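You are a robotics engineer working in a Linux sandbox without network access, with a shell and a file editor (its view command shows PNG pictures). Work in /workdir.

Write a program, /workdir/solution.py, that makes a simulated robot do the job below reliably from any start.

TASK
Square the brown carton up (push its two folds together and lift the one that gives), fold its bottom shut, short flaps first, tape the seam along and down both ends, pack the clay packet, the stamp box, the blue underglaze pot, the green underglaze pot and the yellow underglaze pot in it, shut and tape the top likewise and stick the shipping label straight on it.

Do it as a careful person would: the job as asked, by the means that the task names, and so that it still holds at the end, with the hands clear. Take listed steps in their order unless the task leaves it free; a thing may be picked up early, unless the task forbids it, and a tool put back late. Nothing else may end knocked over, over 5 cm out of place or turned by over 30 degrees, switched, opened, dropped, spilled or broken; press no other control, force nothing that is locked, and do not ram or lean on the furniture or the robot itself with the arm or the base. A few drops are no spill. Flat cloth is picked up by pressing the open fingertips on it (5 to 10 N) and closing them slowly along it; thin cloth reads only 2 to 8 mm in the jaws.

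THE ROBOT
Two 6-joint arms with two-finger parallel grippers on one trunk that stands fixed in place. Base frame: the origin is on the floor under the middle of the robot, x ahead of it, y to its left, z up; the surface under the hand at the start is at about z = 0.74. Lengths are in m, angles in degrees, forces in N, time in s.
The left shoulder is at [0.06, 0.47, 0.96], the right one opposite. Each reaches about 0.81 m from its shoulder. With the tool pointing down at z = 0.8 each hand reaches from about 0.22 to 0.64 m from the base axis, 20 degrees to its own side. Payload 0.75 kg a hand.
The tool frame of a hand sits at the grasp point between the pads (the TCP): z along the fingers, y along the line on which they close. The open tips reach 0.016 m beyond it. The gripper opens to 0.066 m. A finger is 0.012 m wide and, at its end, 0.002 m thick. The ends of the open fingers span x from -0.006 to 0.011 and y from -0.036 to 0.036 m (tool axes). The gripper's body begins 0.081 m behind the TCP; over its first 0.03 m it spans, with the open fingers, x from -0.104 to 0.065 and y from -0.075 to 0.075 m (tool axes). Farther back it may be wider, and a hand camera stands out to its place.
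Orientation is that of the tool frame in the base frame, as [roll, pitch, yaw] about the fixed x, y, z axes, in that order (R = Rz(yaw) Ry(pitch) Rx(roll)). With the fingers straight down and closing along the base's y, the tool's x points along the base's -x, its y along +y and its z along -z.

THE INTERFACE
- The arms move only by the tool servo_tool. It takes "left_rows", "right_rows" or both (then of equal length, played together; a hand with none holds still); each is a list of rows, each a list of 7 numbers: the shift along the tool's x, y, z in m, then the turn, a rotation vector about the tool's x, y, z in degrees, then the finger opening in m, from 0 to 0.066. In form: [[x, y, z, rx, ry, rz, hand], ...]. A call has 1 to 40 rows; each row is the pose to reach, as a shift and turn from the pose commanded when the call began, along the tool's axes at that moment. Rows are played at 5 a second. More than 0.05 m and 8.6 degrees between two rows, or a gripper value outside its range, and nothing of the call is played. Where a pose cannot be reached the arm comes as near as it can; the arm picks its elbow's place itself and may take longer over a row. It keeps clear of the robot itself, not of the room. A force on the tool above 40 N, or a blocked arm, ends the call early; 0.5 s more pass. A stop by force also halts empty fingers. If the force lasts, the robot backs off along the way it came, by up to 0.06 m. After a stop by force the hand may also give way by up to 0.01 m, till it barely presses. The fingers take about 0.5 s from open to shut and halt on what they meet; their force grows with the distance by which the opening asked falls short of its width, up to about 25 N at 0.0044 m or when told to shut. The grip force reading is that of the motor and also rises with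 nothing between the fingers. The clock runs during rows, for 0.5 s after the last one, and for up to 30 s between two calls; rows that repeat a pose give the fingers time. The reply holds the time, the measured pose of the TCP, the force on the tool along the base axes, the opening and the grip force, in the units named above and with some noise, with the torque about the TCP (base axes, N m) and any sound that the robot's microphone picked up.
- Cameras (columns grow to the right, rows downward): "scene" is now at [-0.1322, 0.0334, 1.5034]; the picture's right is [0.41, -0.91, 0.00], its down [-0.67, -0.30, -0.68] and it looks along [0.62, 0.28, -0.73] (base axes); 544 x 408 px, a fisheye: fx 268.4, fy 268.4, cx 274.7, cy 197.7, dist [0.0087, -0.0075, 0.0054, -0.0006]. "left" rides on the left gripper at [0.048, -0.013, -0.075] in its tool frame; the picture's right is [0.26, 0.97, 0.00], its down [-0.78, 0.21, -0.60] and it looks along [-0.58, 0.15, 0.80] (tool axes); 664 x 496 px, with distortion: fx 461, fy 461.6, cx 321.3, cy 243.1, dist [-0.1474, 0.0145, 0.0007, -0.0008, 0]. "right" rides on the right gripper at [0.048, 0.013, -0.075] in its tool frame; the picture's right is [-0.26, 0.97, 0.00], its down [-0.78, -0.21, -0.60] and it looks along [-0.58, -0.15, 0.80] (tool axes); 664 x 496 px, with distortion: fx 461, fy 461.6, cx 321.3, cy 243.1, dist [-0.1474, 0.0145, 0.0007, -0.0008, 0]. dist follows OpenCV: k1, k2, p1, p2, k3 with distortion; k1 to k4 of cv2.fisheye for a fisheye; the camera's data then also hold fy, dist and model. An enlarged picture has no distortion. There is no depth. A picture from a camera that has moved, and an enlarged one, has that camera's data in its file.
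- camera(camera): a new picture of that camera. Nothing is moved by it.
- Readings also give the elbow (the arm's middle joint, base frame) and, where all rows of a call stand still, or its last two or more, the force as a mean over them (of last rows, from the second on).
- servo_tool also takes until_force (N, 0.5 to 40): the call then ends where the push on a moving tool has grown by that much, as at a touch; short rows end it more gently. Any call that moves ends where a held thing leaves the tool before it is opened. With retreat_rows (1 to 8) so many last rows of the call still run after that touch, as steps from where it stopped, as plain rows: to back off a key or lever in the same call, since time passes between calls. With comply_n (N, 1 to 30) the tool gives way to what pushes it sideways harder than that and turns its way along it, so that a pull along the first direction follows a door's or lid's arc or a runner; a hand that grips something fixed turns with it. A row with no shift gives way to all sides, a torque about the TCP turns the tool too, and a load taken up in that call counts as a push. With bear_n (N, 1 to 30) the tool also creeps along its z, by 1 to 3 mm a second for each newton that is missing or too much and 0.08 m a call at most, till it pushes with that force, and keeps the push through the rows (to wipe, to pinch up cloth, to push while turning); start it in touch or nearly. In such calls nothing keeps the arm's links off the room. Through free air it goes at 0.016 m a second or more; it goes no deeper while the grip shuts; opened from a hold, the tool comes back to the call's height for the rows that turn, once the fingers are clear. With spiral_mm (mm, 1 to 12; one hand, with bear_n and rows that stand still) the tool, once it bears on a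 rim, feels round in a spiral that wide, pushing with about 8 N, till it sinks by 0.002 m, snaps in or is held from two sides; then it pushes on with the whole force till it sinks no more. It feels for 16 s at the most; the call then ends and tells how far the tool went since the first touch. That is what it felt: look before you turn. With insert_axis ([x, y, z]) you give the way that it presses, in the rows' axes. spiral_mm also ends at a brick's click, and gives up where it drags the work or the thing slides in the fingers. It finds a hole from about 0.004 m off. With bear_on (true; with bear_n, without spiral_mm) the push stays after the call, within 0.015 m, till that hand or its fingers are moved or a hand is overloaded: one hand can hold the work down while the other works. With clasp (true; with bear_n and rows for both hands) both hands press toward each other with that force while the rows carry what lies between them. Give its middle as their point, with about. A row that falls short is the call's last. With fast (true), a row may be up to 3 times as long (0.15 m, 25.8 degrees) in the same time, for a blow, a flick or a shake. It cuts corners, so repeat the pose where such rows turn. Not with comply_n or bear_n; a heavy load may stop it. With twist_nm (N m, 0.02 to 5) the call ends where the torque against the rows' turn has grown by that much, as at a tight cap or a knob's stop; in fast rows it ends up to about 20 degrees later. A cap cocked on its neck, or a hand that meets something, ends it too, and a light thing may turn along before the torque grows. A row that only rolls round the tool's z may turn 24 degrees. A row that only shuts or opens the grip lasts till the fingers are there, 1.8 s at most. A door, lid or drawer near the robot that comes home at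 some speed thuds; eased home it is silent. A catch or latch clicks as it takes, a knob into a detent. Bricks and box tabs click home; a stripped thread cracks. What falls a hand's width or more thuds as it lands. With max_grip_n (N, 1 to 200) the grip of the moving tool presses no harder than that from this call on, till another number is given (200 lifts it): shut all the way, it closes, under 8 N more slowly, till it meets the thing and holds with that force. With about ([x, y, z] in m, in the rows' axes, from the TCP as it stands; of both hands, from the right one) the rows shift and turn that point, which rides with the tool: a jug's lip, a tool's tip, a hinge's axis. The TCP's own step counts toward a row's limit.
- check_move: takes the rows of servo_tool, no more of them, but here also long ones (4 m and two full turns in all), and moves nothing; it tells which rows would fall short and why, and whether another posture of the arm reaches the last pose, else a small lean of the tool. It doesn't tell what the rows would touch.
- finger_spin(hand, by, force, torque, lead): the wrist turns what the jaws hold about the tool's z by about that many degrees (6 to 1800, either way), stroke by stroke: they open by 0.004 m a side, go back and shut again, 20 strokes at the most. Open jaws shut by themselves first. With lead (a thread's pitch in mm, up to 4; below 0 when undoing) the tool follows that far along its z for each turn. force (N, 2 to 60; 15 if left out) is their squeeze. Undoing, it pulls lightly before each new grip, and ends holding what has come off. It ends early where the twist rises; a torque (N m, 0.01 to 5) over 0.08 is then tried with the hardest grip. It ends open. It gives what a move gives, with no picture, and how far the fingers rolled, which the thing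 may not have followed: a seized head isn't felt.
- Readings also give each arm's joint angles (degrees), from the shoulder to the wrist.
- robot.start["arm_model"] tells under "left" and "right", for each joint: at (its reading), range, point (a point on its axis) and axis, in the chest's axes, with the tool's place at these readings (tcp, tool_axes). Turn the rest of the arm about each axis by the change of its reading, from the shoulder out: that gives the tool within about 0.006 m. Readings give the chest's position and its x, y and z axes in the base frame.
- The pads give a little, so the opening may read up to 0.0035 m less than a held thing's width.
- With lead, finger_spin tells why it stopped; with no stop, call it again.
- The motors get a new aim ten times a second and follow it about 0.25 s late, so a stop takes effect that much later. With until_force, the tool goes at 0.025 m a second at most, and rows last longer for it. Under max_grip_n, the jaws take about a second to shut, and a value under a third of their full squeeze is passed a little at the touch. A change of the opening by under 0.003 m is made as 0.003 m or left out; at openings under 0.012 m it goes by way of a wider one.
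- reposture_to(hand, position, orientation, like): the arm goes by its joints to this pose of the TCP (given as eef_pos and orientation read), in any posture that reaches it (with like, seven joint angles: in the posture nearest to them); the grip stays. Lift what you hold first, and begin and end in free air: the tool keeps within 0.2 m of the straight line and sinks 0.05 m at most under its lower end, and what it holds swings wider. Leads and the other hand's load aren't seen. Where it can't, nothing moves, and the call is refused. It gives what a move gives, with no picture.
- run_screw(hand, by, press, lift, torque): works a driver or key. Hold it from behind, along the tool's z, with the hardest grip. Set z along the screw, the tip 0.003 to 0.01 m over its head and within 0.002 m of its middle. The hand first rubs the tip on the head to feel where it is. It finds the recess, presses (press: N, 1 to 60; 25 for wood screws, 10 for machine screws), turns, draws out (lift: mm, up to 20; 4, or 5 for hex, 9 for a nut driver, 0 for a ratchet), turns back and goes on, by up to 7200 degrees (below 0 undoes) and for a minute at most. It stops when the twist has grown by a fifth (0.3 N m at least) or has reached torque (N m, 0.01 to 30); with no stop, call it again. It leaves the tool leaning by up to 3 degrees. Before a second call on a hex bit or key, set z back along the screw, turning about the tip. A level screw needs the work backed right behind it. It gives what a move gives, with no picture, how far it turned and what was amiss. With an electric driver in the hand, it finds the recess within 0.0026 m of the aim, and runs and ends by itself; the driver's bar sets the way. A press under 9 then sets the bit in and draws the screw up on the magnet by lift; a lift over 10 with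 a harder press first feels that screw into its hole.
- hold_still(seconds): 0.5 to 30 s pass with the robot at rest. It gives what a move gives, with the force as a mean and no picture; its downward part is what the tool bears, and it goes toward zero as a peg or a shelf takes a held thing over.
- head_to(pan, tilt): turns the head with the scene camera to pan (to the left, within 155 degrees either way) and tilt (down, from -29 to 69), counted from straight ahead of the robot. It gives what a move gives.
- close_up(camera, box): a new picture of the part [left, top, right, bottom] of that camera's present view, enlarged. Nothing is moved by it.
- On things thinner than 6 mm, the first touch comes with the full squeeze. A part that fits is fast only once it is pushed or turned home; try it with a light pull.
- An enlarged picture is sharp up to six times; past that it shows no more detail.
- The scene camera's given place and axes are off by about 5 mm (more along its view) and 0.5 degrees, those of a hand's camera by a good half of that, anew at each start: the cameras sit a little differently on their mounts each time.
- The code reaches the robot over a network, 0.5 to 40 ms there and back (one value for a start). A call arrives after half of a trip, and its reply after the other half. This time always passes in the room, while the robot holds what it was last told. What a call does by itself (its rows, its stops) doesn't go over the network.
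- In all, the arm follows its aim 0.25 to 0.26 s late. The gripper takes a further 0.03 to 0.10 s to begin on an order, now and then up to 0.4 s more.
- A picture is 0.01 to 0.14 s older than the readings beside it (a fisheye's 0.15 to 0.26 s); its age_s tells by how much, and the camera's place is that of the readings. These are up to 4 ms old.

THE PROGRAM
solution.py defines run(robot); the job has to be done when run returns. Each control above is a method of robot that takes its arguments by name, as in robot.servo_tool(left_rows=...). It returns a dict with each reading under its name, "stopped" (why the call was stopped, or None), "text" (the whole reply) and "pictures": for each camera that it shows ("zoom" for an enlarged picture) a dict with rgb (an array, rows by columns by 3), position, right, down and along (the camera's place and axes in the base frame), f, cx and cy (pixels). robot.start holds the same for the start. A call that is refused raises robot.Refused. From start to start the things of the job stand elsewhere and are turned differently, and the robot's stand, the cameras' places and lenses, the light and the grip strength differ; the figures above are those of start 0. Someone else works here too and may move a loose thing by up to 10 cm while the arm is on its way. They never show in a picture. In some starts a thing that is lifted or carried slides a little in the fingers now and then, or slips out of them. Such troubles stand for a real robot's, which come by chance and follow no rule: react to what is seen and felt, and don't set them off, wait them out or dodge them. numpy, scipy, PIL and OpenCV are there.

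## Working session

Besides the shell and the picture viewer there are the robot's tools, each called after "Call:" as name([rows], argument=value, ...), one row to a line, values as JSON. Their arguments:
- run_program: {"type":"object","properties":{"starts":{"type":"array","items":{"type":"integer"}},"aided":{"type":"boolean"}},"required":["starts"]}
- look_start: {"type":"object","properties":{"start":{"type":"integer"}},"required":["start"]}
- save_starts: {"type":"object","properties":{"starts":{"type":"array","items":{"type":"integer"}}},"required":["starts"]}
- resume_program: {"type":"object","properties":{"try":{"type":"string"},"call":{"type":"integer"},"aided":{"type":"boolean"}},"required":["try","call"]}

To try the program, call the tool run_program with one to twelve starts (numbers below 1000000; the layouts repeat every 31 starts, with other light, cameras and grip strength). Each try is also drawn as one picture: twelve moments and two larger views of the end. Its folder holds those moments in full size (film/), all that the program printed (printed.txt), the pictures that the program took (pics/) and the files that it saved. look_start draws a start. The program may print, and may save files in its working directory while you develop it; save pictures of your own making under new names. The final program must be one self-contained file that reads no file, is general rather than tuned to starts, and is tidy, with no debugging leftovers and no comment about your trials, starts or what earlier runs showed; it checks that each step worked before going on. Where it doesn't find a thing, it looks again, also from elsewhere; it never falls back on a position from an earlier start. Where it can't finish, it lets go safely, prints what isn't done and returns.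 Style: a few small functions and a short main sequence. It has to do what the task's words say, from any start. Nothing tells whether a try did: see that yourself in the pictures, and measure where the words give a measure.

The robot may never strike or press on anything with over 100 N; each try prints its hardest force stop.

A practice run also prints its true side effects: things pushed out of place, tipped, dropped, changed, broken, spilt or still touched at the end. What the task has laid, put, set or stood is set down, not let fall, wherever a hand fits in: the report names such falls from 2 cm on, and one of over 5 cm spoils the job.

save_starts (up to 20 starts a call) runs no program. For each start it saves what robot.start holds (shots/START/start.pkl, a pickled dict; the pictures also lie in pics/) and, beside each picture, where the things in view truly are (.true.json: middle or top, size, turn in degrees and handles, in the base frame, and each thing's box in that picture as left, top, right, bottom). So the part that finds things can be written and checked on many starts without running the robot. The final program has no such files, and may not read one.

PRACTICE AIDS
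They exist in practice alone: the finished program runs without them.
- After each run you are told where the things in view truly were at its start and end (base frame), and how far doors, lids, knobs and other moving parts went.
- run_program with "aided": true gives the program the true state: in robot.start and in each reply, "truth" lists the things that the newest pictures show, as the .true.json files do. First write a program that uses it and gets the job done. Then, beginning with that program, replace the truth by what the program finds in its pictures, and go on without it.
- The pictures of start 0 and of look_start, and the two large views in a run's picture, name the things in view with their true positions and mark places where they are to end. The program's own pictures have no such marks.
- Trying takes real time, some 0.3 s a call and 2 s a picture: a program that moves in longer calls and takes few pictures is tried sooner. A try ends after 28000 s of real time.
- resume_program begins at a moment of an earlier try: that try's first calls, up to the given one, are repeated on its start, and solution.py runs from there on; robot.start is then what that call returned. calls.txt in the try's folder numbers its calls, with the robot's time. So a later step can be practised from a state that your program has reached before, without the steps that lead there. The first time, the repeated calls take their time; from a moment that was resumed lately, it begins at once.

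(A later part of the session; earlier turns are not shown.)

```bash
cd /workdir; cat dev/p1_sight.py; cat dev/dbg.py
```

```text
# ---------------------------------------------------------------- fitting shapes to pictures

# Points on a thing's edges, the edges' directions, the two faces that meet there, and points on its faces.
Shape = namedtuple('Shape', 'points tangents faces body')
# Where a thing stands, how it is turned, and how well its shape fits there (0 to 1).
Place = namedtuple('Place', 'p yaw score', defaults=(1,))


def line(a, b, count, face=Z, other=None):
    points = a + (b - a) * (np.arange(count)[:, None] + 0.5) / count
    return Shape(points, np.tile(unit(b - a), (count, 1)), np.tile([face, face if other is None else other], (count, 1, 1)), np.zeros((0, 3)))


def joined(*shapes):
    return Shape(*map(np.concatenate, zip(*shapes)))


def outline(corners, count):
    """A level polygon, seen from above."""
    shape = joined(*(line(a, b, count) for a, b in zip(corners, np.roll(corners, -1, axis=0))))
    middle = np.mean(corners, axis=0)
    return shape._replace(body=np.concatenate([middle + (shape.points[::2] - middle) * k for k in (0.5, 0.85)]))


def oblong(length, width, z, centre=ZERO):
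    return np.array([centre + (length * i / 2, width * j / 2, z) for i, j in ((1, 1), (-1, 1), (-1, -1), (1, -1))])


def disc(radius, centre):
    return outline(np.array([centre + heading(a) * radius for a in range(0, 360, 12)]), 1)


def walls(length, width, height, count):
    """The feet and the upright edges of a box on the table."""
    feet, out = oblong(length, width, TABLE), (Y, -X, -Y, X)
    shape = joined(*(line(feet[i], feet[(i + 1) % 4], count, out[i]) for i in range(4)),
                   *(line(feet[i], feet[i] + Z * height, count, out[i], out[i - 1]) for i in range(4)))
    return shape._replace(body=shape.points[:4 * count] * (0.8, 0.8, 1) + Z * height * 0.4)


def cuboid(length, width, height, count=6):
    return joined(outline(oblong(length, width, TABLE + height), count), walls(length, width, height, count // 2))


def hue_mask(picture, hues, saturations, values=(0.15, 2)):
    h, s, v = cv2.split(cv2.cvtColor(smooth(picture), cv2.COLOR_RGB2HSV))
    return (abs(wrap(h - np.mean(hues))) <= np.ptp(hues) / 2) & (s >= saturations[0]) & (s <= saturations[1]) & (v > values[0]) & (v < values[1])


def smooth(picture):
    return cv2.GaussianBlur(picture['rgb'].astype(np.float32) / 255, (0, 0), 0.8)


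def coloured(picture, colour):
    """The mask of one of the COLOURS. The green of the pot is told from the table's by how much purer it is."""
    mask = hue_mask(picture, *COLOURS[colour])
    if colour == 'green':
        purity = np.log(smooth(picture)[..., 1] + 0.05) - np.log(smooth(picture)[..., 0] + 0.05)
        table = coloured(picture, 'table')
        mask &= purity > 0.13 + (np.median(purity[table]) if table.mean() > 0.05 else 0.1)
    return mask


COLOURS = {'table': ((58, 175), (0.07, 0.45)), 'card': ((26, 44), (0.33, 0.75)), 'orange': ((16, 38), (0.55, 1), (0.3, 2)),
           'red': ((-12, 13), (0.5, 1)), 'yellow': ((45, 66), (0.33, 1), (0.35, 2)), 'green': ((105, 170), (0.22, 1)),
           'blue': ((205, 250), (0.3, 1), (0.25, 2)), 'white': ((0, 360), (0, 0.09), (0.58, 2))}


def sampled(picture, image, points):
    """The image's values at these points of space; zero outside it."""
    pixels = project(picture, points).astype(np.float32).reshape(-1, points.shape[-2], 2)
    parts = [cv2.remap(image, part, None, cv2.INTER_LINEAR) for part in np.array_split(pixels, len(pixels) // 30000 + 1)]
    return np.concatenate(parts).reshape(points.shape[:-1] + image.shape[2:])


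def placed(vectors, yaws):
    c, s = (f(yaws).reshape((-1,) + (1,) * (vectors.ndim - 1)) for f in (cos, sin))
    x, y, z = np.moveaxis(vectors, -1, 0)
    return np.stack([c * x - s * y, s * x + c * y, z + 0 * c], axis=-1)


def contrast(picture, image, points, tangents, gap):
    """How much the two sides of each edge differ (0 to 1); what is hidden or out of view counts as undecided."""
    across = np.cross(tangents, points - picture['position'])
    across *= gap / np.linalg.norm(across, axis=-1, keepdims=True)
    a, b = (sampled(picture, image, points + side) for side in (across, -across))
    step = np.linalg.norm(a - b, axis=-1)
    return np.where(np.minimum(a[..., 0], b[..., 0]) <= 0, 0.35, step / (step + 12))


def features(picture, colour):
    """Lightness (below zero on the robot), two axes of colour and the mask of the colour looked for."""
    mask = cv2.GaussianBlur(coloured(picture, colour).astype(np.float32), (0, 0), 0.8)
    lab = cv2.cvtColor(smooth(picture), cv2.COLOR_RGB2Lab)
    robot = ((lab[..., 0] < 36) & (np.linalg.norm(lab[..., 1:], axis=-1) < 4.5) & (colour != 'white')).astype(np.uint8)
    robot = cv2.morphologyEx(robot, cv2.MORPH_OPEN, np.ones((4, 4)))
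    if picture['position'][2] > 1.4:
        cv2.fillPoly(robot, [project(picture, outline(PLATE * (0.5, 1, 1) + X * PLATE[0, 0] / 2, 12).points).astype(np.int32)], 1)
    lab[cv2.dilate(robot, np.ones((5, 5))) > 0, 0] = -1000
    return np.dstack([lab * np.float32([0.6, 1, 1]), mask * 15])


def rate(picture, image, shape, poses, gap):
    shift = (poses * (1, 1, 0))[:, None]
    points, tangents, faces, body = (placed(part, poses[:, 2]) for part in shape)
    seen = np.einsum('knfi,kni->knf', faces, picture['position'] - points - shift).max(axis=-1) > 0
    edges = np.sum(contrast(picture, image, points + shift, tangents, gap) * seen, axis=1) / seen.sum(axis=1)
    return 0.75 * edges + 0.25 * sampled(picture, image, body + shift)[..., 3].mean(axis=1) / 15


def fit(picture, shape, colour, guesses, span, turn):
    """The Place at which the shape fits best, within span and turn of one of the guesses."""
    image, radius = features(picture, colour), np.linalg.norm(shape.points[:, :2], axis=1).max()
    gap = np.clip(radius / 12, 0.003, 0.008)
    step = vec(gap, gap, np.degrees(gap / radius) * (turn > 0)) * 1.3

    def around(poses, counts):
        grid = np.stack(np.meshgrid(*(np.arange(-n, n + 1) for n in counts)), axis=-1).reshape(-1, 3)
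        return (poses[:, None] + grid * step).reshape(-1, 3)

    poses = around(np.array([(*g.p[:2], g.yaw) for g in guesses]), np.round(vec(span, span, turn) / np.maximum(step, 1e-9)))
    pixel = norm(guesses[0].p - picture['position']) / picture['f']
    for keep in (30, 12, 5, 2, 1):
        scores = np.concatenate([rate(picture, image, shape, part, max(gap, 1.2 * pixel)) for part in np.array_split(poses, len(poses) // 1500 + 1)])
        best = poses[np.argsort(-scores)[:keep]]
        step, gap = step / 2, max(gap / 2, 0.001)
        poses = np.unique(around(best, (1, 1, int(turn > 0))).round(6), axis=0)
    return Place(level(best[0], TABLE), best[0, 2], scores.max())


def blobs(picture, colour, z, least, most=1):
    """Places on the level z of the patches of that colour and size (m2), the largest first."""
    _, _, stats, middles = cv2.connectedComponentsWithStats(coloured(picture, colour).astype(np.uint8))
    points = on_level(picture, middles, z)
    areas = stats[:, cv2.CC_STAT_AREA] * np.sum((points - picture['position']) ** 2, axis=1) / picture['f'] ** 2
    return [Place(points[i], 0) for i in np.argsort(-areas) if i and least < areas[i] < most]


# ---------------------------------------------------------------- the head's camera

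# The robot's own base plate, on which the camera's place and colour cast are checked.
PLATE = oblong(0.4184, 1.2008, 0.8364, vec(-0.03, 0, 0))


def calibration(picture):
    """The shift, the turn and the colour gains that make the plate in the picture look as it is."""
    points, tangents, _, _ = joined(*(line(PLATE[i], PLATE[(i + 1) % 4], n) for i, n in enumerate((25, 40, 25, 60))))
    image = cv2.cvtColor(smooth(picture), cv2.COLOR_RGB2Lab)
    out, offsets, arms = np.cross(tangents, Z), np.linspace(-0.025, 0.025, 101), points - picture['position']
    profiles = np.mean([sampled(picture, image, (points + tangents * along)[:, None] + out[:, None] * offsets[:, None])
                        for along in np.linspace(-0.012, 0.012, 9)], axis=0)
    profiles = cv2.GaussianBlur(profiles, (9, 1), 2)
    steps = np.linalg.norm(profiles[:, 4:] - profiles[:, :-4], axis=-1)
    peaks = (steps[:, 1:-1] > 1.3) & (steps[:, 1:-1] >= steps[:, 2:]) & (steps[:, 1:-1] >= steps[:, :-2])
    misses = offsets[3:-3][peaks.argmax(axis=1)]
    normals = np.cross(tangents, arms)
    normals /= np.sum(normals * out, axis=1, keepdims=True)
    rows = np.hstack([normals * 0.005, np.cross(arms, normals) * np.radians(0.5)])
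    good = (profiles[..., 0].min(axis=1) > 0) & peaks.any(axis=1)
    error = least_squares(lambda e: np.r_[(rows @ e + misses)[good] / 0.001, e * 0.7], np.zeros(6), loss='cauchy').x
    grey = np.median(sampled(picture, smooth(picture), outline(oblong(0.14, 0.5, 0.833, X * 0.1), 12).body[None])[0], axis=0)
    return error[:3] * 0.005, turned(error[3:] * 0.5), np.float32(grey.mean() / grey)


def corrected(picture, shift=ZERO, turn=np.eye(3), gains=1):
    glare = np.clip((picture['rgb'].astype(np.float32) - 215) / 40, 0, 1)
    rgb = np.minimum(picture['rgb'] * (gains + (np.maximum(gains, 1) - gains) * glare), 255)
    return dict(picture, rgb=rgb, position=picture['position'] + shift,
                **{axis: turn @ picture[axis] for axis in ('right', 'down', 'along')})


# ---------------------------------------------------------------- finding the things

LENGTH, WIDTH, HEIGHT, FLAP, BOARD = 0.22, 0.15, 0.104, 0.075, 0.0035
BOTTOM_UP, TOP_UP = TABLE + 0.187, TABLE + 0.111

# The lying carton: the middle of its lowest wall, the way from its left fold to its right one, and how far it is open.
Tube = namedtuple('Tube', 'p yaw angle')
# The upright carton: the middle of its upper rim, and the ways of its long walls (to the left) and of its short walls (ahead).
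Box = namedtuple('Box', 'top t s')


def box_at(top, degrees, skew=0):
    return Box(top, heading(degrees), heading(degrees - 90 + skew))


FLAT = outline(oblong(0.376, 0.259, TABLE + 0.009), 14)
LABEL = outline(oblong(0.114, 0.076, TABLE + 0.075), 10)
HUB = vec(0.129, 0.026, 0)
GUN = joined(disc(0.054, Z * 0.793)._replace(body=np.zeros((0, 3))), disc(0.0375, Z * 0.796), outline(oblong(0.13, 0.021, 0.784, vec(0.005, 0, 0) - HUB), 10))

# The width is what the jaws take, at the height grasp.
Kind = namedtuple('Kind', 'width length height grasp weight colour')
GOODS = {'stamp box': Kind(0.05, 0.075, 0.032, 0.031, 0.6, 'orange'), 'clay packet': Kind(0.052, 0.085, 0.038, 0.031, 3, 'white'),
         **{colour + ' pot': Kind(0.042, 0.042, 0.046, 0.038, 0.8, colour) for colour in ('yellow', 'blue', 'green')}}


def from_above(picture, colour, xs, ys):
    """The mask of a colour on a grid of the table's level."""
    return sampled(picture, coloured(picture, colour).astype(np.float32), np.stack(np.broadcast_arrays(xs[:, None], ys, TABLE), axis=-1)) > 0.5


def find_table(picture):
    """The near edge and the left edge of the work table."""
    xs, ys = np.arange(0.2, 0.7, 0.004), np.arange(-0.5, 0.6, 0.004)
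    green = from_above(picture, 'table', xs, ys)
    near = xs[np.argmax(green[:, ys < 0.22].mean(axis=1) > 0.2)]
    return near, ys[green[(xs > near) & (xs < near + 0.3)].mean(axis=0) > 0.3].max(initial=0)


def best_fit(picture, shape, colour, guesses, span, turn, least=0.45):
    place = fit(picture, shape, colour, guesses[:5], span, turn) if guesses else None
    return place if place and place.score > least else None


def find_flat(picture, near, left):
    xs, ys = np.arange(near, near + 0.42, 0.005), np.arange(-0.65, left, 0.005)
    i, j = np.nonzero(from_above(picture, 'card', xs, ys))
    guesses = [Place(vec(np.median(xs[i]), np.median(ys[j]), TABLE), -70)] if len(i) > 1000 else []
    return best_fit(picture, FLAT, 'card', guesses, 0.06, 90)


def find_label(picture):
    guesses = [g for g in blobs(picture, 'white', LABEL.points[0, 2], 0.002, 0.012) if 0.4 < g.p[0] < 0.8 and -0.15 < g.p[1] < 0.4]
    return best_fit(picture, LABEL, 'white', guesses, 0.03, 50, 0.55)


def find_gun(picture):
    guesses = [g for g in blobs(picture, 'red', 0.796, 0.0015) if g.p[1] < -0.25]
    place = best_fit(picture, GUN, 'red', guesses, 0.015, 70)
    return place and place._replace(p=level(place.p - rot(Z, place.yaw) @ HUB, TABLE + 0.029))


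def fit_good(picture, name, guesses, span, turn):
    kind = GOODS[name]
    if kind.width == kind.length:
        return best_fit(picture, disc(kind.width / 2, Z * (TABLE + kind.height)), kind.colour, guesses, span, 0, 0.55)
    return best_fit(picture, cuboid(kind.width, kind.length, kind.height), kind.colour, guesses, span, turn, 0.4)


def find_good(picture, name, allowed):
    """Where one of the goods stands, among the points that are allowed."""
    orange = GOODS[name].colour == 'orange'
    guesses = [g for g in blobs(picture, GOODS[name].colour, TABLE + 0.03, 0.0002 if orange else 0.0005, 0.008) if allowed(g.p)]
    return fit_good(picture, name, guesses, 0.04 if orange else 0.02, 90)


# A thing on the table that hands and carton are to stay clear of; its length lies along yaw.
Block = namedtuple('Block', 'p yaw length width height')


def clearance(points, blocks):
    """The least distance of the points from the blocks; below zero inside."""
    least = 1
    for block in blocks:
        q = abs((np.reshape(points, (-1, 3)) - level(block.p, TABLE)) @ rot(Z, block.yaw)) - (block.length / 2, block.width / 2, block.height)
        least = min(least, np.min(np.linalg.norm(np.maximum(q, 0), axis=1) + np.minimum(q.max(axis=1), 0)))
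    return least


class Bench:
    """What has been seen of the table and the things on it."""

    def __init__(self, bot):
        self.bot, self.goods = bot, {}
        bot.rest(*bot.arms)
        bot.look()
        self.near, self.left = find_table(bot.scene)
        self.label = bot.find('label', find_label, vec(self.near + 0.33, self.left - 0.18, TABLE + 0.07), 0.22)
        self.see_gun()
        self.see_flat()
        picture = bot.zoom(vec(self.near + 0.2, self.left - 0.22, TABLE), 0.34)
        for name in GOODS:
            self.goods[name] = self.seek(picture, name) or self.see_good(name)

    def see_gun(self):
        self.gun = self.bot.find('tape gun', find_gun, vec(self.near + 0.23, self.left - 0.84, TABLE), 0.3, [self.bot.right])
        return self.gun

    def see_flat(self):
        self.flat = self.bot.find('carton', lambda picture: find_flat(picture, self.near, self.left),
                                  vec(self.near + 0.19, self.left - 0.5, TABLE), 0.38, self.bot.arms)
        return self.flat

    def station(self, z):
        """Where the carton is shut and taped."""
        return box_at(vec(max(0.39, self.near + 0.09), -0.09, z), 138)

    def seek(self, picture, name):
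        last = self.goods.get(name)

        def allowed(p):
            on_table = 0.2 < p[0] < self.near + 0.43 and -0.35 < p[1] < self.left
            return (on_table or (last and norm((p - last.p)[:2]) < 0.14)) and clearance(level(p, TABLE), self.blocks(name)) > 0.005
        return find_good(picture, name, allowed)

    def see_good(self, name, free=()):
        last = self.goods.get(name)
        point, radius = (last.p, 0.2) if last else (vec(self.near + 0.2, self.left - 0.3, TABLE), 0.4)
        self.goods[name] = self.bot.find(name, lambda picture: self.seek(picture, name), point, radius, free)
        return self.goods[name]

    def feeder(self):
        return Block(self.label.p + heading(self.label.yaw) * 0.014, self.label.yaw, 0.145, 0.12, 0.078)

    def blocks(self, but=None):
        return [self.feeder()] + [Block(place.p, place.yaw, *GOODS[name][:3]) for name, place in self.goods.items() if name != but]

# ---- DEV ONLY
import builtins, json, pickle
np.set_printoptions(precision=4, suppress=True, linewidth=200)
LOG = None
RESUME = None
def log(*a):
    global LOG
    if LOG is None: LOG = open('log.txt', 'w')
    builtins.print(*a, file=LOG, flush=True)
def mm(v): return ','.join(str(int(round(x * 1000))) for x in v)
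def ii(v): return ','.join(str(int(round(x))) for x in v)
Arm.__str__ = lambda s: f"{s.side[0].upper()} p{mm(s.p)} e{mm(s.p-s.goal.p)} r{ii(rotvec(s.R@s.goal.R.T))} f{ii(s.force)} w{s.width*1000:.0f} q{ii(s.q)} |"
_Robot = Robot
class Robot(_Robot):
    tag = bench = None
    def snap(s, cam='scene'): return s.call('camera', camera=cam)['pictures'][cam]
    def __init__(s, api):
        s.n = 0; s.last = api.start; s.quiet = False; s.mem = {}; s.heard = []
        if RESUME:
            s.api = api; st = pickle.loads(RESUME); s.n = st['n']; s.mem = st['mem']
            s.left, s.right = Arm.__new__(Arm), Arm.__new__(Arm); s.arms = (s.left, s.right)
            for a, k in zip(s.arms, ('left', 'right')): a.hold(0, ZERO, ZERO); a.__dict__.update(st[k]); a.goal = Way(*a.goal); a.goal_q = a.q
            s.scene = dict(st['scene'], rgb=np.zeros((408, 544, 3), np.uint8)); s.correction = st.get('correction', (ZERO, np.eye(3), np.ones(3, np.float32)))
            if st.get('bench'):
                s.bench = Bench.__new__(Bench); s.bench.__dict__.update({k: (Place(*v) if isinstance(v, tuple) else {n: Place(*p) for n, p in v.items()} if isinstance(v, dict) else v) for k, v in st['bench'].items()}, bot=s)
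        else: super().__init__(api)
        s.sf = open('state.pkl', 'wb'); s.tf = open('truth.pkl', 'wb')
    def save(s):
        st = dict(n=s.n, mem=s.mem, scene={k: v for k, v in (s.scene or {}).items() if k != 'rgb'}, correction=s.correction, bench=s.bench and {k: (tuple(v) if isinstance(v, tuple) else {n: tuple(p) for n, p in v.items()} if isinstance(v, dict) else v) for k, v in s.bench.__dict__.items() if k != 'bot'}, **{a.side: dict(a.__dict__, goal=tuple(a.goal)) for a in s.arms})
        pickle.dump(st, s.sf); s.sf.flush()
    def call(s, name, **kw):
        s.save(); s.n += 1
        r = s.last = super().call(name, **kw)
        if name in ('camera', 'close_up'):
            for k, p in r['pictures'].items(): pickle.dump(dict(n=s.n, cam=k, tag=s.tag, truth=r.get('truth'), pic=dict(p, rgb=cv2.imencode('.png', p['rgb'])[1]), correction=s.correction, arms=[(a.p, a.R, a.width, a.q) for a in s.arms]), s.tf); s.tf.flush()
        if name == 'servo_tool':
            extra = [l for l in r['text'].split('\n') if l and not l.startswith(('t:', 'left', 'right', 'chest', 'head', 'stops so far', 'truth'))]
            if extra: log('   !', s.n, *[e[:300] for e in extra])
        return r
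    def play(s, steps, options):
        for a in steps[0]:
            q = a.goal_q
            for i, st in enumerate(steps):
                q2 = a.solve(st[a].p, st[a].R, q)
                if q2 is None: log('   ! no IK', s.n + 1, a.side, i, mm(st[a].p), 'd', round(norm(st[a].p - st[a].R @ Z * HAND - a.shoulder), 3)); break
                if np.abs(q2 - q).max() > 40: log('   ! jump', s.n + 1, a.side, i, ii(q), ii(q2))
                q = q2
        ok = super().play(steps, options)
        if not s.quiet or ok: log(s.n, *steps[0])
        return ok
    def truth(s):
        t = s.last.get('truth') or []
        return {x['name']: x for x in t}
    def angles(s):
        T = s.truth()
        log('   T', ' '.join(sorted(''.join(w[0] for w in k.split()[2:4]) + '=' + str(round(t['now'])) for k, t in T.items() if 'now' in t)), *[(mm(t.get('centre', t.get('top'))), t.get('yaw'), t.get('tilt')) for k, t in T.items() if k in ('brown carton', 'brown carton inside')])
    def st(s, box, k=''):
        T = s.truth(); B = lambda p: mm([(np.array(p) - box.top) @ a for a in (box.t, box.s, Z)])
        log(k, *[n[0] + ':' + B(T['brown carton ' + n + ' wall']['centre']) for n in ('left', 'right') if 'brown carton ' + n + ' wall' in T], *[a.side[0].upper() + B(a.tip()) + ' e' + mm(a.p - a.goal.p) for a in s.arms],
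            ' '.join(sorted(''.join(w[0] for w in k.split()[2:4]) + '=' + str(round(t['now'])) for k, t in T.items() if 'now' in t and 'back wall' not in k and 'right wall' not in k)))
    def gun(s):
        t = s.truth().get('red tape gun'); log('   G', t and {k: v for k, v in t.items() if k in ('centre', 'yaw', 'tilt', 'handles', 'foot_top_z')})
    def parts(s, word='carton'):
        for k, t in s.truth().items():
            if word in k: log('   P', k, *[t[x] for x in ('centre', 'top', 'size', 'yaw', 'tilt', 'now', 'foot_top_z') if x in t])
def rep(b,box,k=''):
    R=b.right; g=b.truth().get('red tape gun'); T=b.truth()
    ang=' '.join(sorted(''.join(w[0] for w in n.split()[2:4])+'='+str(round(t['now'])) for n,t in T.items() if 'now' in t and 'back wall' not in n and 'right wall' not in n))
    B=lambda p:mm([(np.array(p)-box.top)@a for a in(box.t,box.s,Z)])
    if not g: return log(k,'no gun',ang)
    h=np.array(g['handles'][0]); d=unit(np.array(g['centre'])-h); G0=R.R@GUN_GRIP.R.T; gz=unit(np.cross(d,G0[:,1])); gx=cos(11)*d-sin(11)*np.cross(gz,d); gy=np.cross(gz,gx)
    log(k,'true',B(h+gx*ROLLER[0]+gy*ROLLER[1]),'be',round(np.degrees(np.arctan2(-gx[2],-gx@box.t))),'read',B(R.p+R.R@R.lever),'w',R.width,*[n[0]+':'+B(T['brown carton '+n+' wall']['centre']) for n in('left',) if 'brown carton '+n+' wall' in T],*[x for x in ang.split() if not 86<int(x[3:])<96])
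def loadpic(f):
    p = json.load(open(f[:-4] + '.json')); p['rgb'] = cv2.imread(f)[..., ::-1].copy()
    for k in ('position', 'right', 'down', 'along'): p[k] = np.array(p[k])
    return p
def run(api):
    b = Robot(api)
    try: main(b)
    except Failure as e:
        import traceback; log('FAILURE', e, [(f.name, f.lineno) for f in traceback.extract_tb(e.__traceback__)][1:])
    finally: b.save()
def true_goods(b):
    b.snap(); out={}
    for k,t in b.truth().items():
        n=k.replace(' underglaze','')
        if n in GOODS: out[n]=Place(np.array(t['centre']),t['yaw'] if 'pot' not in n else 90)
    return out
def true_box(b,z=None,near=110):
    b.snap(); T=b.truth(); C=lambda n:T.get('brown carton'+n) and np.array(T['brown carton'+n]['centre'])
    f,k,l,r=C(''),C(' back wall'),C(' left wall'),C(' right wall')
    if f is not None and k is not None: c=(f+k)/2; az=azimuth(f-k)+90
    elif l is not None and r is not None: c=(l+r)/2; az=azimuth(l-r)
    else: log('   no walls',[n for n in T if 'carton' in n]); return Box(*b.mem['box'])
    box=box_at(level(c,z or c[2]+.052),near+wrap(az-near,180)); b.mem['box']=tuple(box); log('   box',mm(box.top),round(azimuth(box.t),1),'c',mm(c),*([round(azimuth(l-r)%180,1)] if l is not None and r is not None else [])); return box
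def true_roller(b,box):
    b.snap(); R=b.right; g=b.truth().get('red tape gun')
    h=np.array(g['handles'][0]); d=unit(np.array(g['centre'])-h); G0=R.R@GUN_GRIP.R.T; gz=unit(np.cross(d,G0[:,1])); gx=cos(11)*d-sin(11)*np.cross(gz,d); gy=np.cross(gz,gx)
    return (h+gx*ROLLER[0]+gy*ROLLER[1]-box.top)@np.column_stack([box.t,box.s,Z])

def _tube(b):
    T=b.truth(); t=T.get('brown carton'); a=[(x['now'] if 'back' not in k else 180-x['now']) for k,x in T.items() if k.endswith('wall') and 'now' in x]
    return t and a and Tube(level(t['centre'],TABLE),t['yaw'],a[0])
def _box(b,guess):
    T=b.truth(); C=lambda n:T.get('brown carton'+n) and np.array(T['brown carton'+n]['centre'])
    f,k,l,r=C(''),C(' back wall'),C(' left wall'),C(' right wall'); A=lambda v,near:heading(azimuth(near)+wrap(azimuth(v)-azimuth(near),180))
    if any(v is None for v in(f,k)) and any(v is None for v in(l,r)): log('   no walls',[n for n in T if 'carton' in n]); return guess
    c=(f+k)/2 if f is not None and k is not None else (l+r)/2
    t=A(next(v for v in(l,r) if v is not None)-c,guess.t) if l is not None or r is not None else None; s=A(next(v for v in(f,k) if v is not None)-c,guess.s) if f is not None or k is not None else None
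    return Box(level(c,guess.top[2]),np.cross(Z,s) if t is None else t,np.cross(t,Z) if s is None else s)
def see_tube(s,guess):
    b=s.bot; b.tag=('tube',tuple(guess)); b.zoom(guess.p+heading(guess.yaw)*.05,.28); b.tag=None; b.snap(); t=_tube(b) or guess; log(b.n,'tube',mm(t.p),t.yaw,t.angle); b.mem['tube']=tuple(t); return t
def see_box(s,guess,free=None):
    b=s.bot; b.rest(*(b.arms if free is None else free)); b.tag=('box',tuple(guess)); b.zoom(guess.top-Z*.05,.24); b.tag=None; b.snap(); x=_box(b,guess); b.mem['box']=tuple(x)
    log(b.n,'box',mm(x.top),round(azimuth(x.t)),'skew',round(skew(x)),flapstr(b)); return x
def flapstr(b): return ' '.join(sorted(''.join(w[0] for w in k.split()[2:4])+'='+str(round(t['now'])) for k,t in b.truth().items() if 'now' in t and 'wall' not in k and abs(t['now'])>2))
if not hasattr(Bench,'see_tube'): Bench.see_tube=see_tube
if not hasattr(Bench,'see_box'): Bench.see_box=see_box
```

```bash
cd /workdir; cat dev/p3_flaps.py dev/p4_tape.py dev/p5_items.py
```

```text
# ---------------------------------------------------------------- the flaps

def hook(arm, hinge, way, angle, radius, R, opening, force, gap):
    """The jaws astride a flap that is bent toward way by angle, the hind fingertip gap behind its middle."""
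    behind = Z * sin(angle) - way * cos(angle)
    ahead = R[:, 1] * np.sign(R[:, 1] @ way)
    tip = hinge + (Z * cos(angle) + way * sin(angle)) * radius + behind * gap
    return arm.touch(tip + ahead * opening / 2, R, opening, -behind * force)


def on_short_flaps(bot, box, angle, radius, slope, opening, force=0, gap=0.004):
    hinge = box.top - Z * 0.004 + box.s * 0.008
    return {arm: hook(arm, hinge + box.t * arm.sign * LENGTH / 2, -box.t * arm.sign, angle, radius,
                      rot(box.t, -6) @ frame(sloped(-box.t * arm.sign, slope), x=-box.s), opening, force, gap)
            for arm in bot.arms}


def on_long_flaps(bot, box, side, angle, radius, slope, opening, force=0, gap=0.004):
    return {arm: hook(arm, box.top + box.s * arm.sign * WIDTH / 2 + box.t * arm.sign * 0.012, box.s * arm.sign * side, angle, radius,
                      frame(sloped(-box.t * arm.sign, slope), x=box.t), opening, force, gap)
            for arm in bot.arms}


def spread_long_flaps(bot, box, angle, seconds):
    """Bend both long flaps outward; they stay at about half that angle."""
    bot.swing(on_long_flaps(bot, box, 1, 0, 0.125, 60, 0.06, gap=0.028))
    bot.fly(on_long_flaps(bot, box, 1, 0, 0.052, 60, 0.06, gap=0.028))
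    bot.move(together([on_long_flaps(bot, box, 1, a, 0.052, 60, 0.046, 2, 0) for a in np.linspace(0, angle, 5)]), 0.06)
    bot.call('hold_still', seconds=seconds)
    bot.angles()
    bot.fly(together([on_long_flaps(bot, box, 1, angle * share, radius, 60, 0.05, gap=0.018)
                      for share, radius in ((0.75, 0.052), (0.5, 0.052), (0.3, 0.125))]), 0.1)


def fold_short_flaps(bot, box):
    """Fold both short flaps far into the carton and hold them till they spring back no farther than level."""
    bot.swing(on_short_flaps(bot, box, 0, 0.125, 75, 0.06, gap=0.032))
    bot.fly(on_short_flaps(bot, box, 0, 0.052, 75, 0.06, gap=0.032))
    bot.move(together([on_short_flaps(bot, box, *pose) for pose in
                       ((0, 0.052, 75, 0.036, 0, 0.016), (0, 0.052, 72, 0.036, 1), (30, 0.052, 70, 0.036, 2), (60, 0.048, 68, 0.03, 2),
                        (90, 0.042, 68, 0.02, 3), (120, 0.04, 76, 0.014, 3), (145, 0.038, 86, 0.014, 4), (170, 0.038, 94, 0.014, 6))]), 0.06)
    bot.call('hold_still', seconds=8)
    bot.angles(); bot.zoom(box.top, .25)
    bot.move(together([on_short_flaps(bot, box, angle, radius, slope, 0.014, 0, 0.012) for angle, radius, slope in
                       ((140, 0.038, 86), (105, 0.035, 76), (40, 0.06, 72), (10, 0.125, 72))]))


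def fold_long_flaps(bot, box):
    """Get under both long flaps from outside and fold them shut."""
    outside = on_long_flaps(bot, box, -1, -80, 0.104, 60, 0, gap=0)
    bot.swing({arm: way._replace(p=level(way.p, box.top[2] + 0.125)) for arm, way in outside.items()})
    bot.fly(outside, 0.1)
    bot.move(together([on_long_flaps(bot, box, -1, angle, radius, slope, 0, force) for angle, radius, slope, force in
                       ((-75, 0.06, 60, 0), (-35, 0.056, 60, 0), (0, 0.054, 60, 1), (30, 0.052, 60, 3), (60, 0.05, 58, 4), (92, 0.05, 56, 8))]), 0.06)
    bot.call('hold_still', seconds=8)
    bot.angles(); bot.zoom(box.top, .25)


def hold_long_flaps(bot, box):
    """The left hand slides along its flap and spreads its fingers over the seam, to hold both flaps down."""
    left, right = bot.arms
    R = frame(sloped(-box.t, 56), x=box.t)
    spot = level(box.top + box.t * 0.08, left.tip()[2])
    bot.move({left: [Way(push=-Z * 3)] + [at_tip(spot + box.s * (0.024 - opening / 2), R, opening) for opening in (0, 0.016, 0.032, 0.048)]}, 0.04)
    bot.move({left: Way(push=-Z * 11)})
    bot.fly({right: [Way(push=ZERO), Way(right.goal.p - box.t * 0.08 + Z * 0.08)]})


# ---------------------------------------------------------------- the tape gun

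# The gun's axes: x from the middle of the handle to the nose, z up as it lies on its side.
ROLLER, NOSE, GUN_MIDDLE = vec(0.235, -0.033, 0), vec(0.247, 0, -0.029), vec(0.11, 0.01, 0)
PIVOT = 36
GUN_GRIP = Way(vec(0.035, 0, -0.002), frame(sloped(X, 90 - PIVOT), x=X))


def with_gun(point, place, axes, grip=0, push=None, held=GUN_GRIP):
    """The waypoint that brings that point of the gun to place."""
    return Way(place + axes @ (held.p - point), axes @ held.R, grip, push)


def on_its_nose(handle, yaw, tilt, grip=0, push=None):
    """The gun tipped up from where it lies. Up to PIVOT it turns between the fingers of the upright hand."""
    way = with_gun(NOSE, handle + rot(Z, yaw) @ NOSE, rot(Z, yaw) @ rot(Y, tilt), grip, push)
    return way._replace(R=rot(Z, yaw) @ rot(Y, max(tilt, PIVOT)) @ GUN_GRIP.R)


def reachable_yaw(arm, handle, yaw):
    """The turn nearest to yaw at which the wrist can tip the gun up."""
    for change in sorted(range(-25, 26), key=abs):
        joints = [arm.solve(*on_its_nose(handle, yaw + change, tilt)[:2]) for tilt in (0, PIVOT, 50)]
        if all(q is not None and q[4] > 0 and abs(q[5] - joints[0][5]) < 90 for q in joints):
            return yaw + change
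    raise Failure('the tape gun is out of reach')


def gun_aloft(box):
    return with_gun(GUN_GRIP.p, vec(0.4, -0.4, 1.14), rot(Z, azimuth(box.t) + 90) @ rot(Y, 55))


def take_gun(bot, handle, yaw, box):
    right = bot.right
    way = on_its_nose(handle, yaw, 0, 0.05)
    bot.swing({right: way._replace(p=way.p + Z * 0.2)})
    bot.fly({right: way._replace(p=way.p + Z * 0.04)})
    bot.fly({right: way}, 0.06)
    bot.move({right: [Way(grip=0)] * 7}, max_grip_n=12)
    bot.move({right: [on_its_nose(handle, yaw, tilt, 0, Z * 2.5) for tilt in (12, 24, PIVOT)]}, 0.06)
    bot.move({right: [Way()] * 4}, max_grip_n=200)
    bot.move({right: on_its_nose(handle, yaw, 50)})
    right.hold(4.5, *(GUN_GRIP.R.T @ (point - GUN_GRIP.p) for point in (GUN_MIDDLE, ROLLER)))
    bot.fly({right: Way(right.goal.p + Z * 0.1, push=ZERO)})
    bot.swing({right: gun_aloft(box)})


def put_gun_back(bot, handle, yaw, box):
    right = bot.right
    way = on_its_nose(handle, yaw, 50)
    bot.fly({right: gun_aloft(box)})
    bot.swing({right: way._replace(p=way.p + Z * 0.1)})
    bot.move({right: [way._replace(p=way.p + Z * 0.03), on_its_nose(handle, yaw, PIVOT, 0, -Z * 2)]}, 0.06)
    right.hold(0, ZERO, ZERO)
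    bot.move({right: [on_its_nose(handle, yaw, tilt, 0, -Z * 2) for tilt in (PIVOT, PIVOT, PIVOT, 24, 12, 0, 0)]}, 0.06, max_grip_n=12)
    bot.move({right: [Way(grip=0.05, push=ZERO)] * 3}, max_grip_n=200)
    bot.fly({right: Way(right.goal.p + Z * 0.2)})


class Roller:
    """Steers the gun's roller in the carton's axes: along the seam, across it and up."""

    def __init__(self, bot, box):
        self.bot, self.arm, self.top = bot, bot.right, box.top
        self.axes = np.column_stack([box.t, box.s, Z])
        self.at, self.pitch, self.push, self.held = None, None, ZERO, GUN_GRIP

    def felt(self):
        return (self.arm.p + self.arm.R @ self.arm.lever - self.top) @ self.axes

    def way(self):
        """The handle is raised by pitch from the way that the gun rolls."""
        t, s, _ = self.axes.T
        x = -t * cos(self.pitch) - Z * sin(self.pitch)
        return with_gun(ROLLER, self.top + self.axes @ self.at, np.column_stack([x, np.cross(-s, x), -s]), 0, self.axes @ self.push, self.held)

    def go(self, step=ZERO, pitch=None, push=None, speed=0.045):
        self.at = self.at + step
        self.pitch = self.pitch if pitch is None else pitch
        self.push = self.push if push is None else push
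        if not self.bot.move({self.arm: self.way()}, speed):
            raise Failure('the tape gun is stuck')
        rep(self.bot, Box(self.top, *self.axes.T[:2]), mm(self.at) + ' ' + str(self.pitch))

    def straighten(self):
        """Turn the hand by as much as the gun has turned in it."""
        off = true_roller(self.bot, Box(self.top, *self.axes.T[:2]))[1] - self.felt()[1]
        self.held = self.held._replace(R=rot(Y, -np.degrees(off / 0.2)) @ self.held.R)
        self.arm.lever = self.held.R.T @ (ROLLER - self.held.p)
        log('straighten', round(off * 1000), round(self.felt()[1] * 1000))

    def bear(self, push):
        """Creep along push till the roller bears on the carton with that force."""
        way = unit(push)
        for _ in range(6):
            before = self.felt()
            self.go(way * ((before - self.at) @ way), push=push)
            if (self.felt() - before) @ way < 0.002:
                return
        raise Failure('the roller does not meet the carton')

    def anchor(self):
        """Press on till the tape is heard to take."""
        self.bot.heard.clear()
        for _ in range(12):
            self.go(X * 0.006, push=X * 3)
            if 'rip' in self.bot.heard:
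                self.at[0] = self.felt()[0]
                return
        raise Failure('the tape does not take')

    def find_edge(self, step):
        """Roll on till the roller drops round the edge."""
        way = unit(self.push)
        for _ in range(12):
            self.go(step)
            if (self.felt() - self.at) @ way > 0.008:
                self.at = self.at + (self.felt() - self.at) * (1, 0, 1)
                return
        raise Failure('the roller does not come round the edge')


def roll_tape(bot, box):
    """Up the far end, along the seam and down the near end, the left hand keeping the carton shut and in place."""
    left, right = bot.arms
    roller = Roller(bot, box)
    roller.at, roller.pitch = vec(-0.07, 0, 0.05), 100
    bot.fly({right: roller.way()}, 0.12)
    bot.zoom(box.top - box.t * 0.07, 0.13)
    roller.straighten()
    roller.go()
    roller.go(vec(-0.09, 0, 0), 104, speed=0.12)
    roller.go(vec(0, 0, -0.09), 108, speed=0.12)
    roller.anchor()
    roller.go(Z * 0.025, push=X * 5)
    roller.find_edge(Z * 0.007)
    roller.go(X * 0.015, 106, vec(1, 0, -3))
    roller.bear(-Z * 5)
    bot.zoom(box.top - box.t * 0.07, 0.13)
    roller.straighten()
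    roller.go(X * 0.1, 82, vec(1, 0, -5))
    slant = frame(sloped(rot(Z, -39) @ -box.t, 50), x=-X)
    bot.fly({left: [Way(push=ZERO), Way(left.goal.p + Z * 0.03 + box.t * 0.02), Way(left.goal.p + Z * 0.05 + box.t * 0.06 + box.s * 0.12),
                    left.touch(box.top + box.s * 0.16 + Z * 0.05, slant, 0)]})
    roller.bear(-Z * 5)
    bot.zoom(box.top, 0.15)
    roller.straighten()
    roller.go(X * 0.045, 62, vec(1, 0, -4))
    roller.go(X * 0.025, 44, -Z * 3)
    spot = box.top - box.t * 0.02 + box.s * 0.02
    bot.fly({left: left.touch(spot + Z * 0.04, slant)})
    bot.move({left: left.touch(spot + Z * 0.003, slant, 0, -Z * 12)}, 0.04)
    roller.go(X * 0.01, 30)
    roller.bear(-Z * 3)
    bot.zoom(box.top, 0.2)
    roller.find_edge(X * 0.007)
    roller.go(Z * 0.004, 28, -X * 2)
    roller.bear(-X * 5)
    roller.go(-Z * 0.02)
    roller.go(-Z * 0.02)
    roller.go(pitch=45)
    roller.go(pitch=60)
    roller.go(X * 0.04, push=ZERO, speed=0.1)
    roller.go(Z * 0.11, 75, speed=0.12)
    bot.fly({left: [Way(push=ZERO), Way(left.goal.p + Z * 0.03), Way(left.goal.p + Z * 0.1 + Y * 0.15)]})


# ---------------------------------------------------------------- the goods

CARRY_HEIGHT, PARKED = TABLE + 0.14, 0.345

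# The way of each just over the carton's floor (along the seam, across it); it pushes the one before to the end wall.
# The flat goods lie at the ends, so that the short flaps have room to fold in.
PACKING = {'stamp box': [(-0.042, 0.004)], 'clay packet': [(0.028, 0.004), (-0.028, 0.004), (0.05, 0.004)],
           'yellow pot': [(-0.018, 0.004), (0.034, 0.004), (-0.016, 0.004), (-0.016, 0.047)],
           'blue pot': [(-0.004, -0.025), (-0.016, -0.047)], 'green pot': [(0.02, 0.001)]}


# Points on the outside of the open hand (tool axes): the fingers, the rail and the two cameras.
HAND_POINTS = np.array([(x, y * side, z) for side in (1, -1) for x, y, z in (
    (0, 0.036, 0.016), (0, 0.046, -0.012), (0, 0.056, -0.04), (0.02, 0.075, -0.07), (-0.02, 0.075, -0.07), (0.065, 0.025, -0.063), (-0.104, 0.025, -0.096))])

# How a hand takes one of the goods: its closing line turned from the good's width, its lean about that line, and its roll.
Grasp = namedtuple('Grasp', 'arm twist lean roll')


def grasp_way(grasp, name, place, grip=None):
    toward = azimuth(place.p - grasp.arm.shoulder)
    closing = heading(toward + 90 + wrap(place.yaw + grasp.twist - toward - 90, 180))
    R = rot(closing, grasp.lean) @ rot(np.cross(Z, closing), grasp.roll) @ frame(-Z, closing)
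    return Way(level(place.p, TABLE + GOODS[name].grasp), R, grip)


def within_reach(arm, way):
    return arm.reaches(way) and arm.reaches(way._replace(p=level(way.p, CARRY_HEIGHT)))


def choose_grasp(bench, name, arms):
    """The most upright grasp that is within reach and keeps clear of the neighbours."""
    place, blocks, pot = bench.goods[name], bench.blocks(name), name.endswith('pot')

    def awkwardness(g):
        return abs(g.lean) + 3 * abs(g.roll) + (0 if pot else 1.5 * abs(g.twist)) + 35 * arms.index(g.arm)

    options = product(arms, range(-90, 90, 15) if pot else range(-16, 17, 8), range(-40, 41, 5), [0] if pot else range(-16, 17, 4))
    best, lowest = None, np.inf
    for grasp in sorted(map(Grasp._make, options), key=awkwardness):
        if awkwardness(grasp) > lowest:
            break
        way = grasp_way(grasp, name, place)
        if within_reach(grasp.arm, way):
            cost = awkwardness(grasp) + 3000 * max(0, 0.012 - clearance(way.p + HAND_POINTS @ way.R.T, blocks)) + 2 * abs(way.R[0, 1])
            if cost < lowest:
                best, lowest = grasp, cost
    if best is None:
        raise Failure(f'the {name} is out of reach')
    return best


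def travel(bot, arm, way, height):
    """Up to that height, and on it to over way."""
    if arm.goal.p[2] < height - 0.005:
        bot.fly({arm: arm.touch(level(arm.goal.p, height) + arm.goal.R @ Z * TIP, arm.goal.R)})
    bot.swing({arm: way._replace(p=level(way.p, height))})


def holds(arm, name):
    return -0.008 < arm.width - GOODS[name].width < 0.005


def try_pick(bot, bench, name, grasp, height):
    """Look at the good from close by, take it and lift it."""
    arm, kind, place = grasp.arm, GOODS[name], bench.goods[name]
    way = grasp_way(grasp, name, place, OPEN)
    travel(bot, arm, way, height)
    bot.fly({arm: Way(way.p - way.R @ vec(-0.012, 0, 0.04) + Z * abs(way.R[2, 0]) * 0.03)})
    seen = fit_good(bot.picture(arm), name, [place], 0.02, 10)
    log('   seen', name, grasp[1:], seen and (mm(seen.p - place.p), round(seen.yaw - place.yaw), round(seen.score, 2)))
    if not seen:
        return False
    way = Way(level(seen.p, way.p[2]), rot(Z, seen.yaw - place.yaw) @ way.R)
    bot.fly({arm: way._replace(p=way.p - way.R @ Z * 0.04)}, 0.1)
    if not bot.move({arm: way}, 0.06) or norm(arm.p - way.p) > 0.009:
        return False
    bot.move({arm: [Way(grip=0)] * 6}, max_grip_n=18)
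    log('   grip', name, arm.width)
    if not holds(arm, name):
        return False
    arm.hold(kind.weight, ZERO, ZERO)
    return bot.move({arm: Way(level(way.p, height))}, 0.12) and holds(arm, name)


def let_go(bot, arm, opening, height):
    arm.hold(0, ZERO, ZERO)
    bot.move({arm: [Way(grip=opening)] * 3}, max_grip_n=200)
    bot.fly({arm: arm.touch(level(arm.goal.p, height) + arm.goal.R @ Z * TIP, arm.goal.R, None, ZERO)}, 0.12)


def pick(bot, bench, name, arms, height):
    for _ in range(4):
        grasp = choose_grasp(bench, name, arms)
        if try_pick(bot, bench, name, grasp, height):
            return grasp
        let_go(bot, grasp.arm, OPEN, height)
        bot.rest(grasp.arm)
        bench.see_good(name)
    raise Failure(f'the {name} cannot be picked up')


def set_down(bot, arm, name, point, height):
    for _ in range(3):
        if bot.move({arm: Way(point - Z * 0.002)}, 0.04, until_force=14) or arm.p[2] < point[2] + 0.013:
            break
    log('   down', arm)
    let_go(bot, arm, GOODS[name].width + 0.008, height)


def parking_spots(bench):
    """Along the near edge, to the left of where the carton will be handled."""
    for y in (0.54, 0.45, 0.36):
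        near = max(0.275, bench.near + (0.035 if y < bench.left + 0.04 else -0.08))
        far = bench.near + (0.25 if y < bench.left + 0.12 else 0.19 if y < bench.left + 0.2 else 0.13)
        yield from (vec(x, y, TABLE) for x in np.arange(near, far, 0.01))


def handover_spots(bench):
    """Beside the flat carton, the nearest to the left arm first."""
    spots = [vec(x, y, TABLE) for x in np.arange(bench.near + 0.05, 0.56, 0.02) for y in np.arange(-0.14, 0.16, 0.02)]
    flat = Block(bench.flat.p, bench.flat.yaw, 0.38, 0.26, 0.01)
    return sorted((p for p in spots if clearance(p, [flat]) > 0.05), key=lambda p: norm(p - bench.bot.left.shoulder))


def choose_spot(bench, name, grasp, held):
    """A free spot, and the waypoint that stands the good on it."""
    arm, kind, blocks = grasp.arm, GOODS[name], bench.blocks(name)
    room = np.array([(x * 0.053, y * (kind.length / 2 + 0.015), 0.01) for x, y in product(np.linspace(-1, 1, 7), repeat=2)])
    upright = rot(held[:, 1] * (1, 1, 0), grasp.lean) @ frame(-Z, held[:, 1])
    parking = product((90, -90, 0, 180), parking_spots(bench)) if arm.sign > 0 else []
    nearer = ((azimuth(held[:, 1]) + turn, spot) for spot in handover_spots(bench) for turn in (0, 20, -20, 40, -40))
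    for yaw, spot in chain(parking, nearer):
        way = Way(level(spot, TABLE + kind.grasp), rot(Z, yaw - azimuth(held[:, 1])) @ upright)
        if within_reach(arm, way) and clearance(spot + room @ rot(Z, -yaw), blocks) > 0:
            return Place(spot, yaw), way
    raise Failure(f'there is no room for the {name}')


def shift(bot, bench, name):
    """Carry one of the goods to a parking spot, or with the right hand to where the left one reaches it."""
    grasp = pick(bot, bench, name, bot.arms, CARRY_HEIGHT)
    arm = grasp.arm
    place, way = choose_spot(bench, name, grasp, arm.goal.R)
    travel(bot, arm, way, CARRY_HEIGHT)
    bot.fly({arm: Way(way.p + Z * 0.02)}, 0.1)
    set_down(bot, arm, name, way.p, CARRY_HEIGHT)
    bench.goods[name] = place
    if place.p[1] < PARKED:
        bot.rest(arm)
        bench.see_good(name)


def clear_the_table(bot, bench):
    """Stand the goods aside, the nearest to the left arm first."""
    for _ in range(12):
        waiting = [name for name, place in bench.goods.items() if place.p[1] < PARKED]
        if not waiting:
            return
        shift(bot, bench, min(waiting, key=lambda name: norm(bench.goods[name].p - bot.left.shoulder)))
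    raise Failure('the goods cannot be stood aside')


def pack(bot, bench, name, box):
    left, height = bot.left, box.top[2] + 0.12
    pick(bot, bench, name, [left], height)
    path = [level(box.top + box.t * t + box.s * s, TABLE + 0.01 + GOODS[name].grasp) for t, s in PACKING[name]]
    travel(bot, left, Way(path[0], frame(-Z, x=-box.s if PACKING[name][0][1] > 0 else box.s)), height)
    bot.fly({left: Way(path[0] + Z * 0.07)}, 0.12)
    bot.move({left: [Way(point + Z * 0.02) for point in path]}, 0.05)
    log('   in', left)
    set_down(bot, left, name, path[-1], height)
    del bench.goods[name]
```

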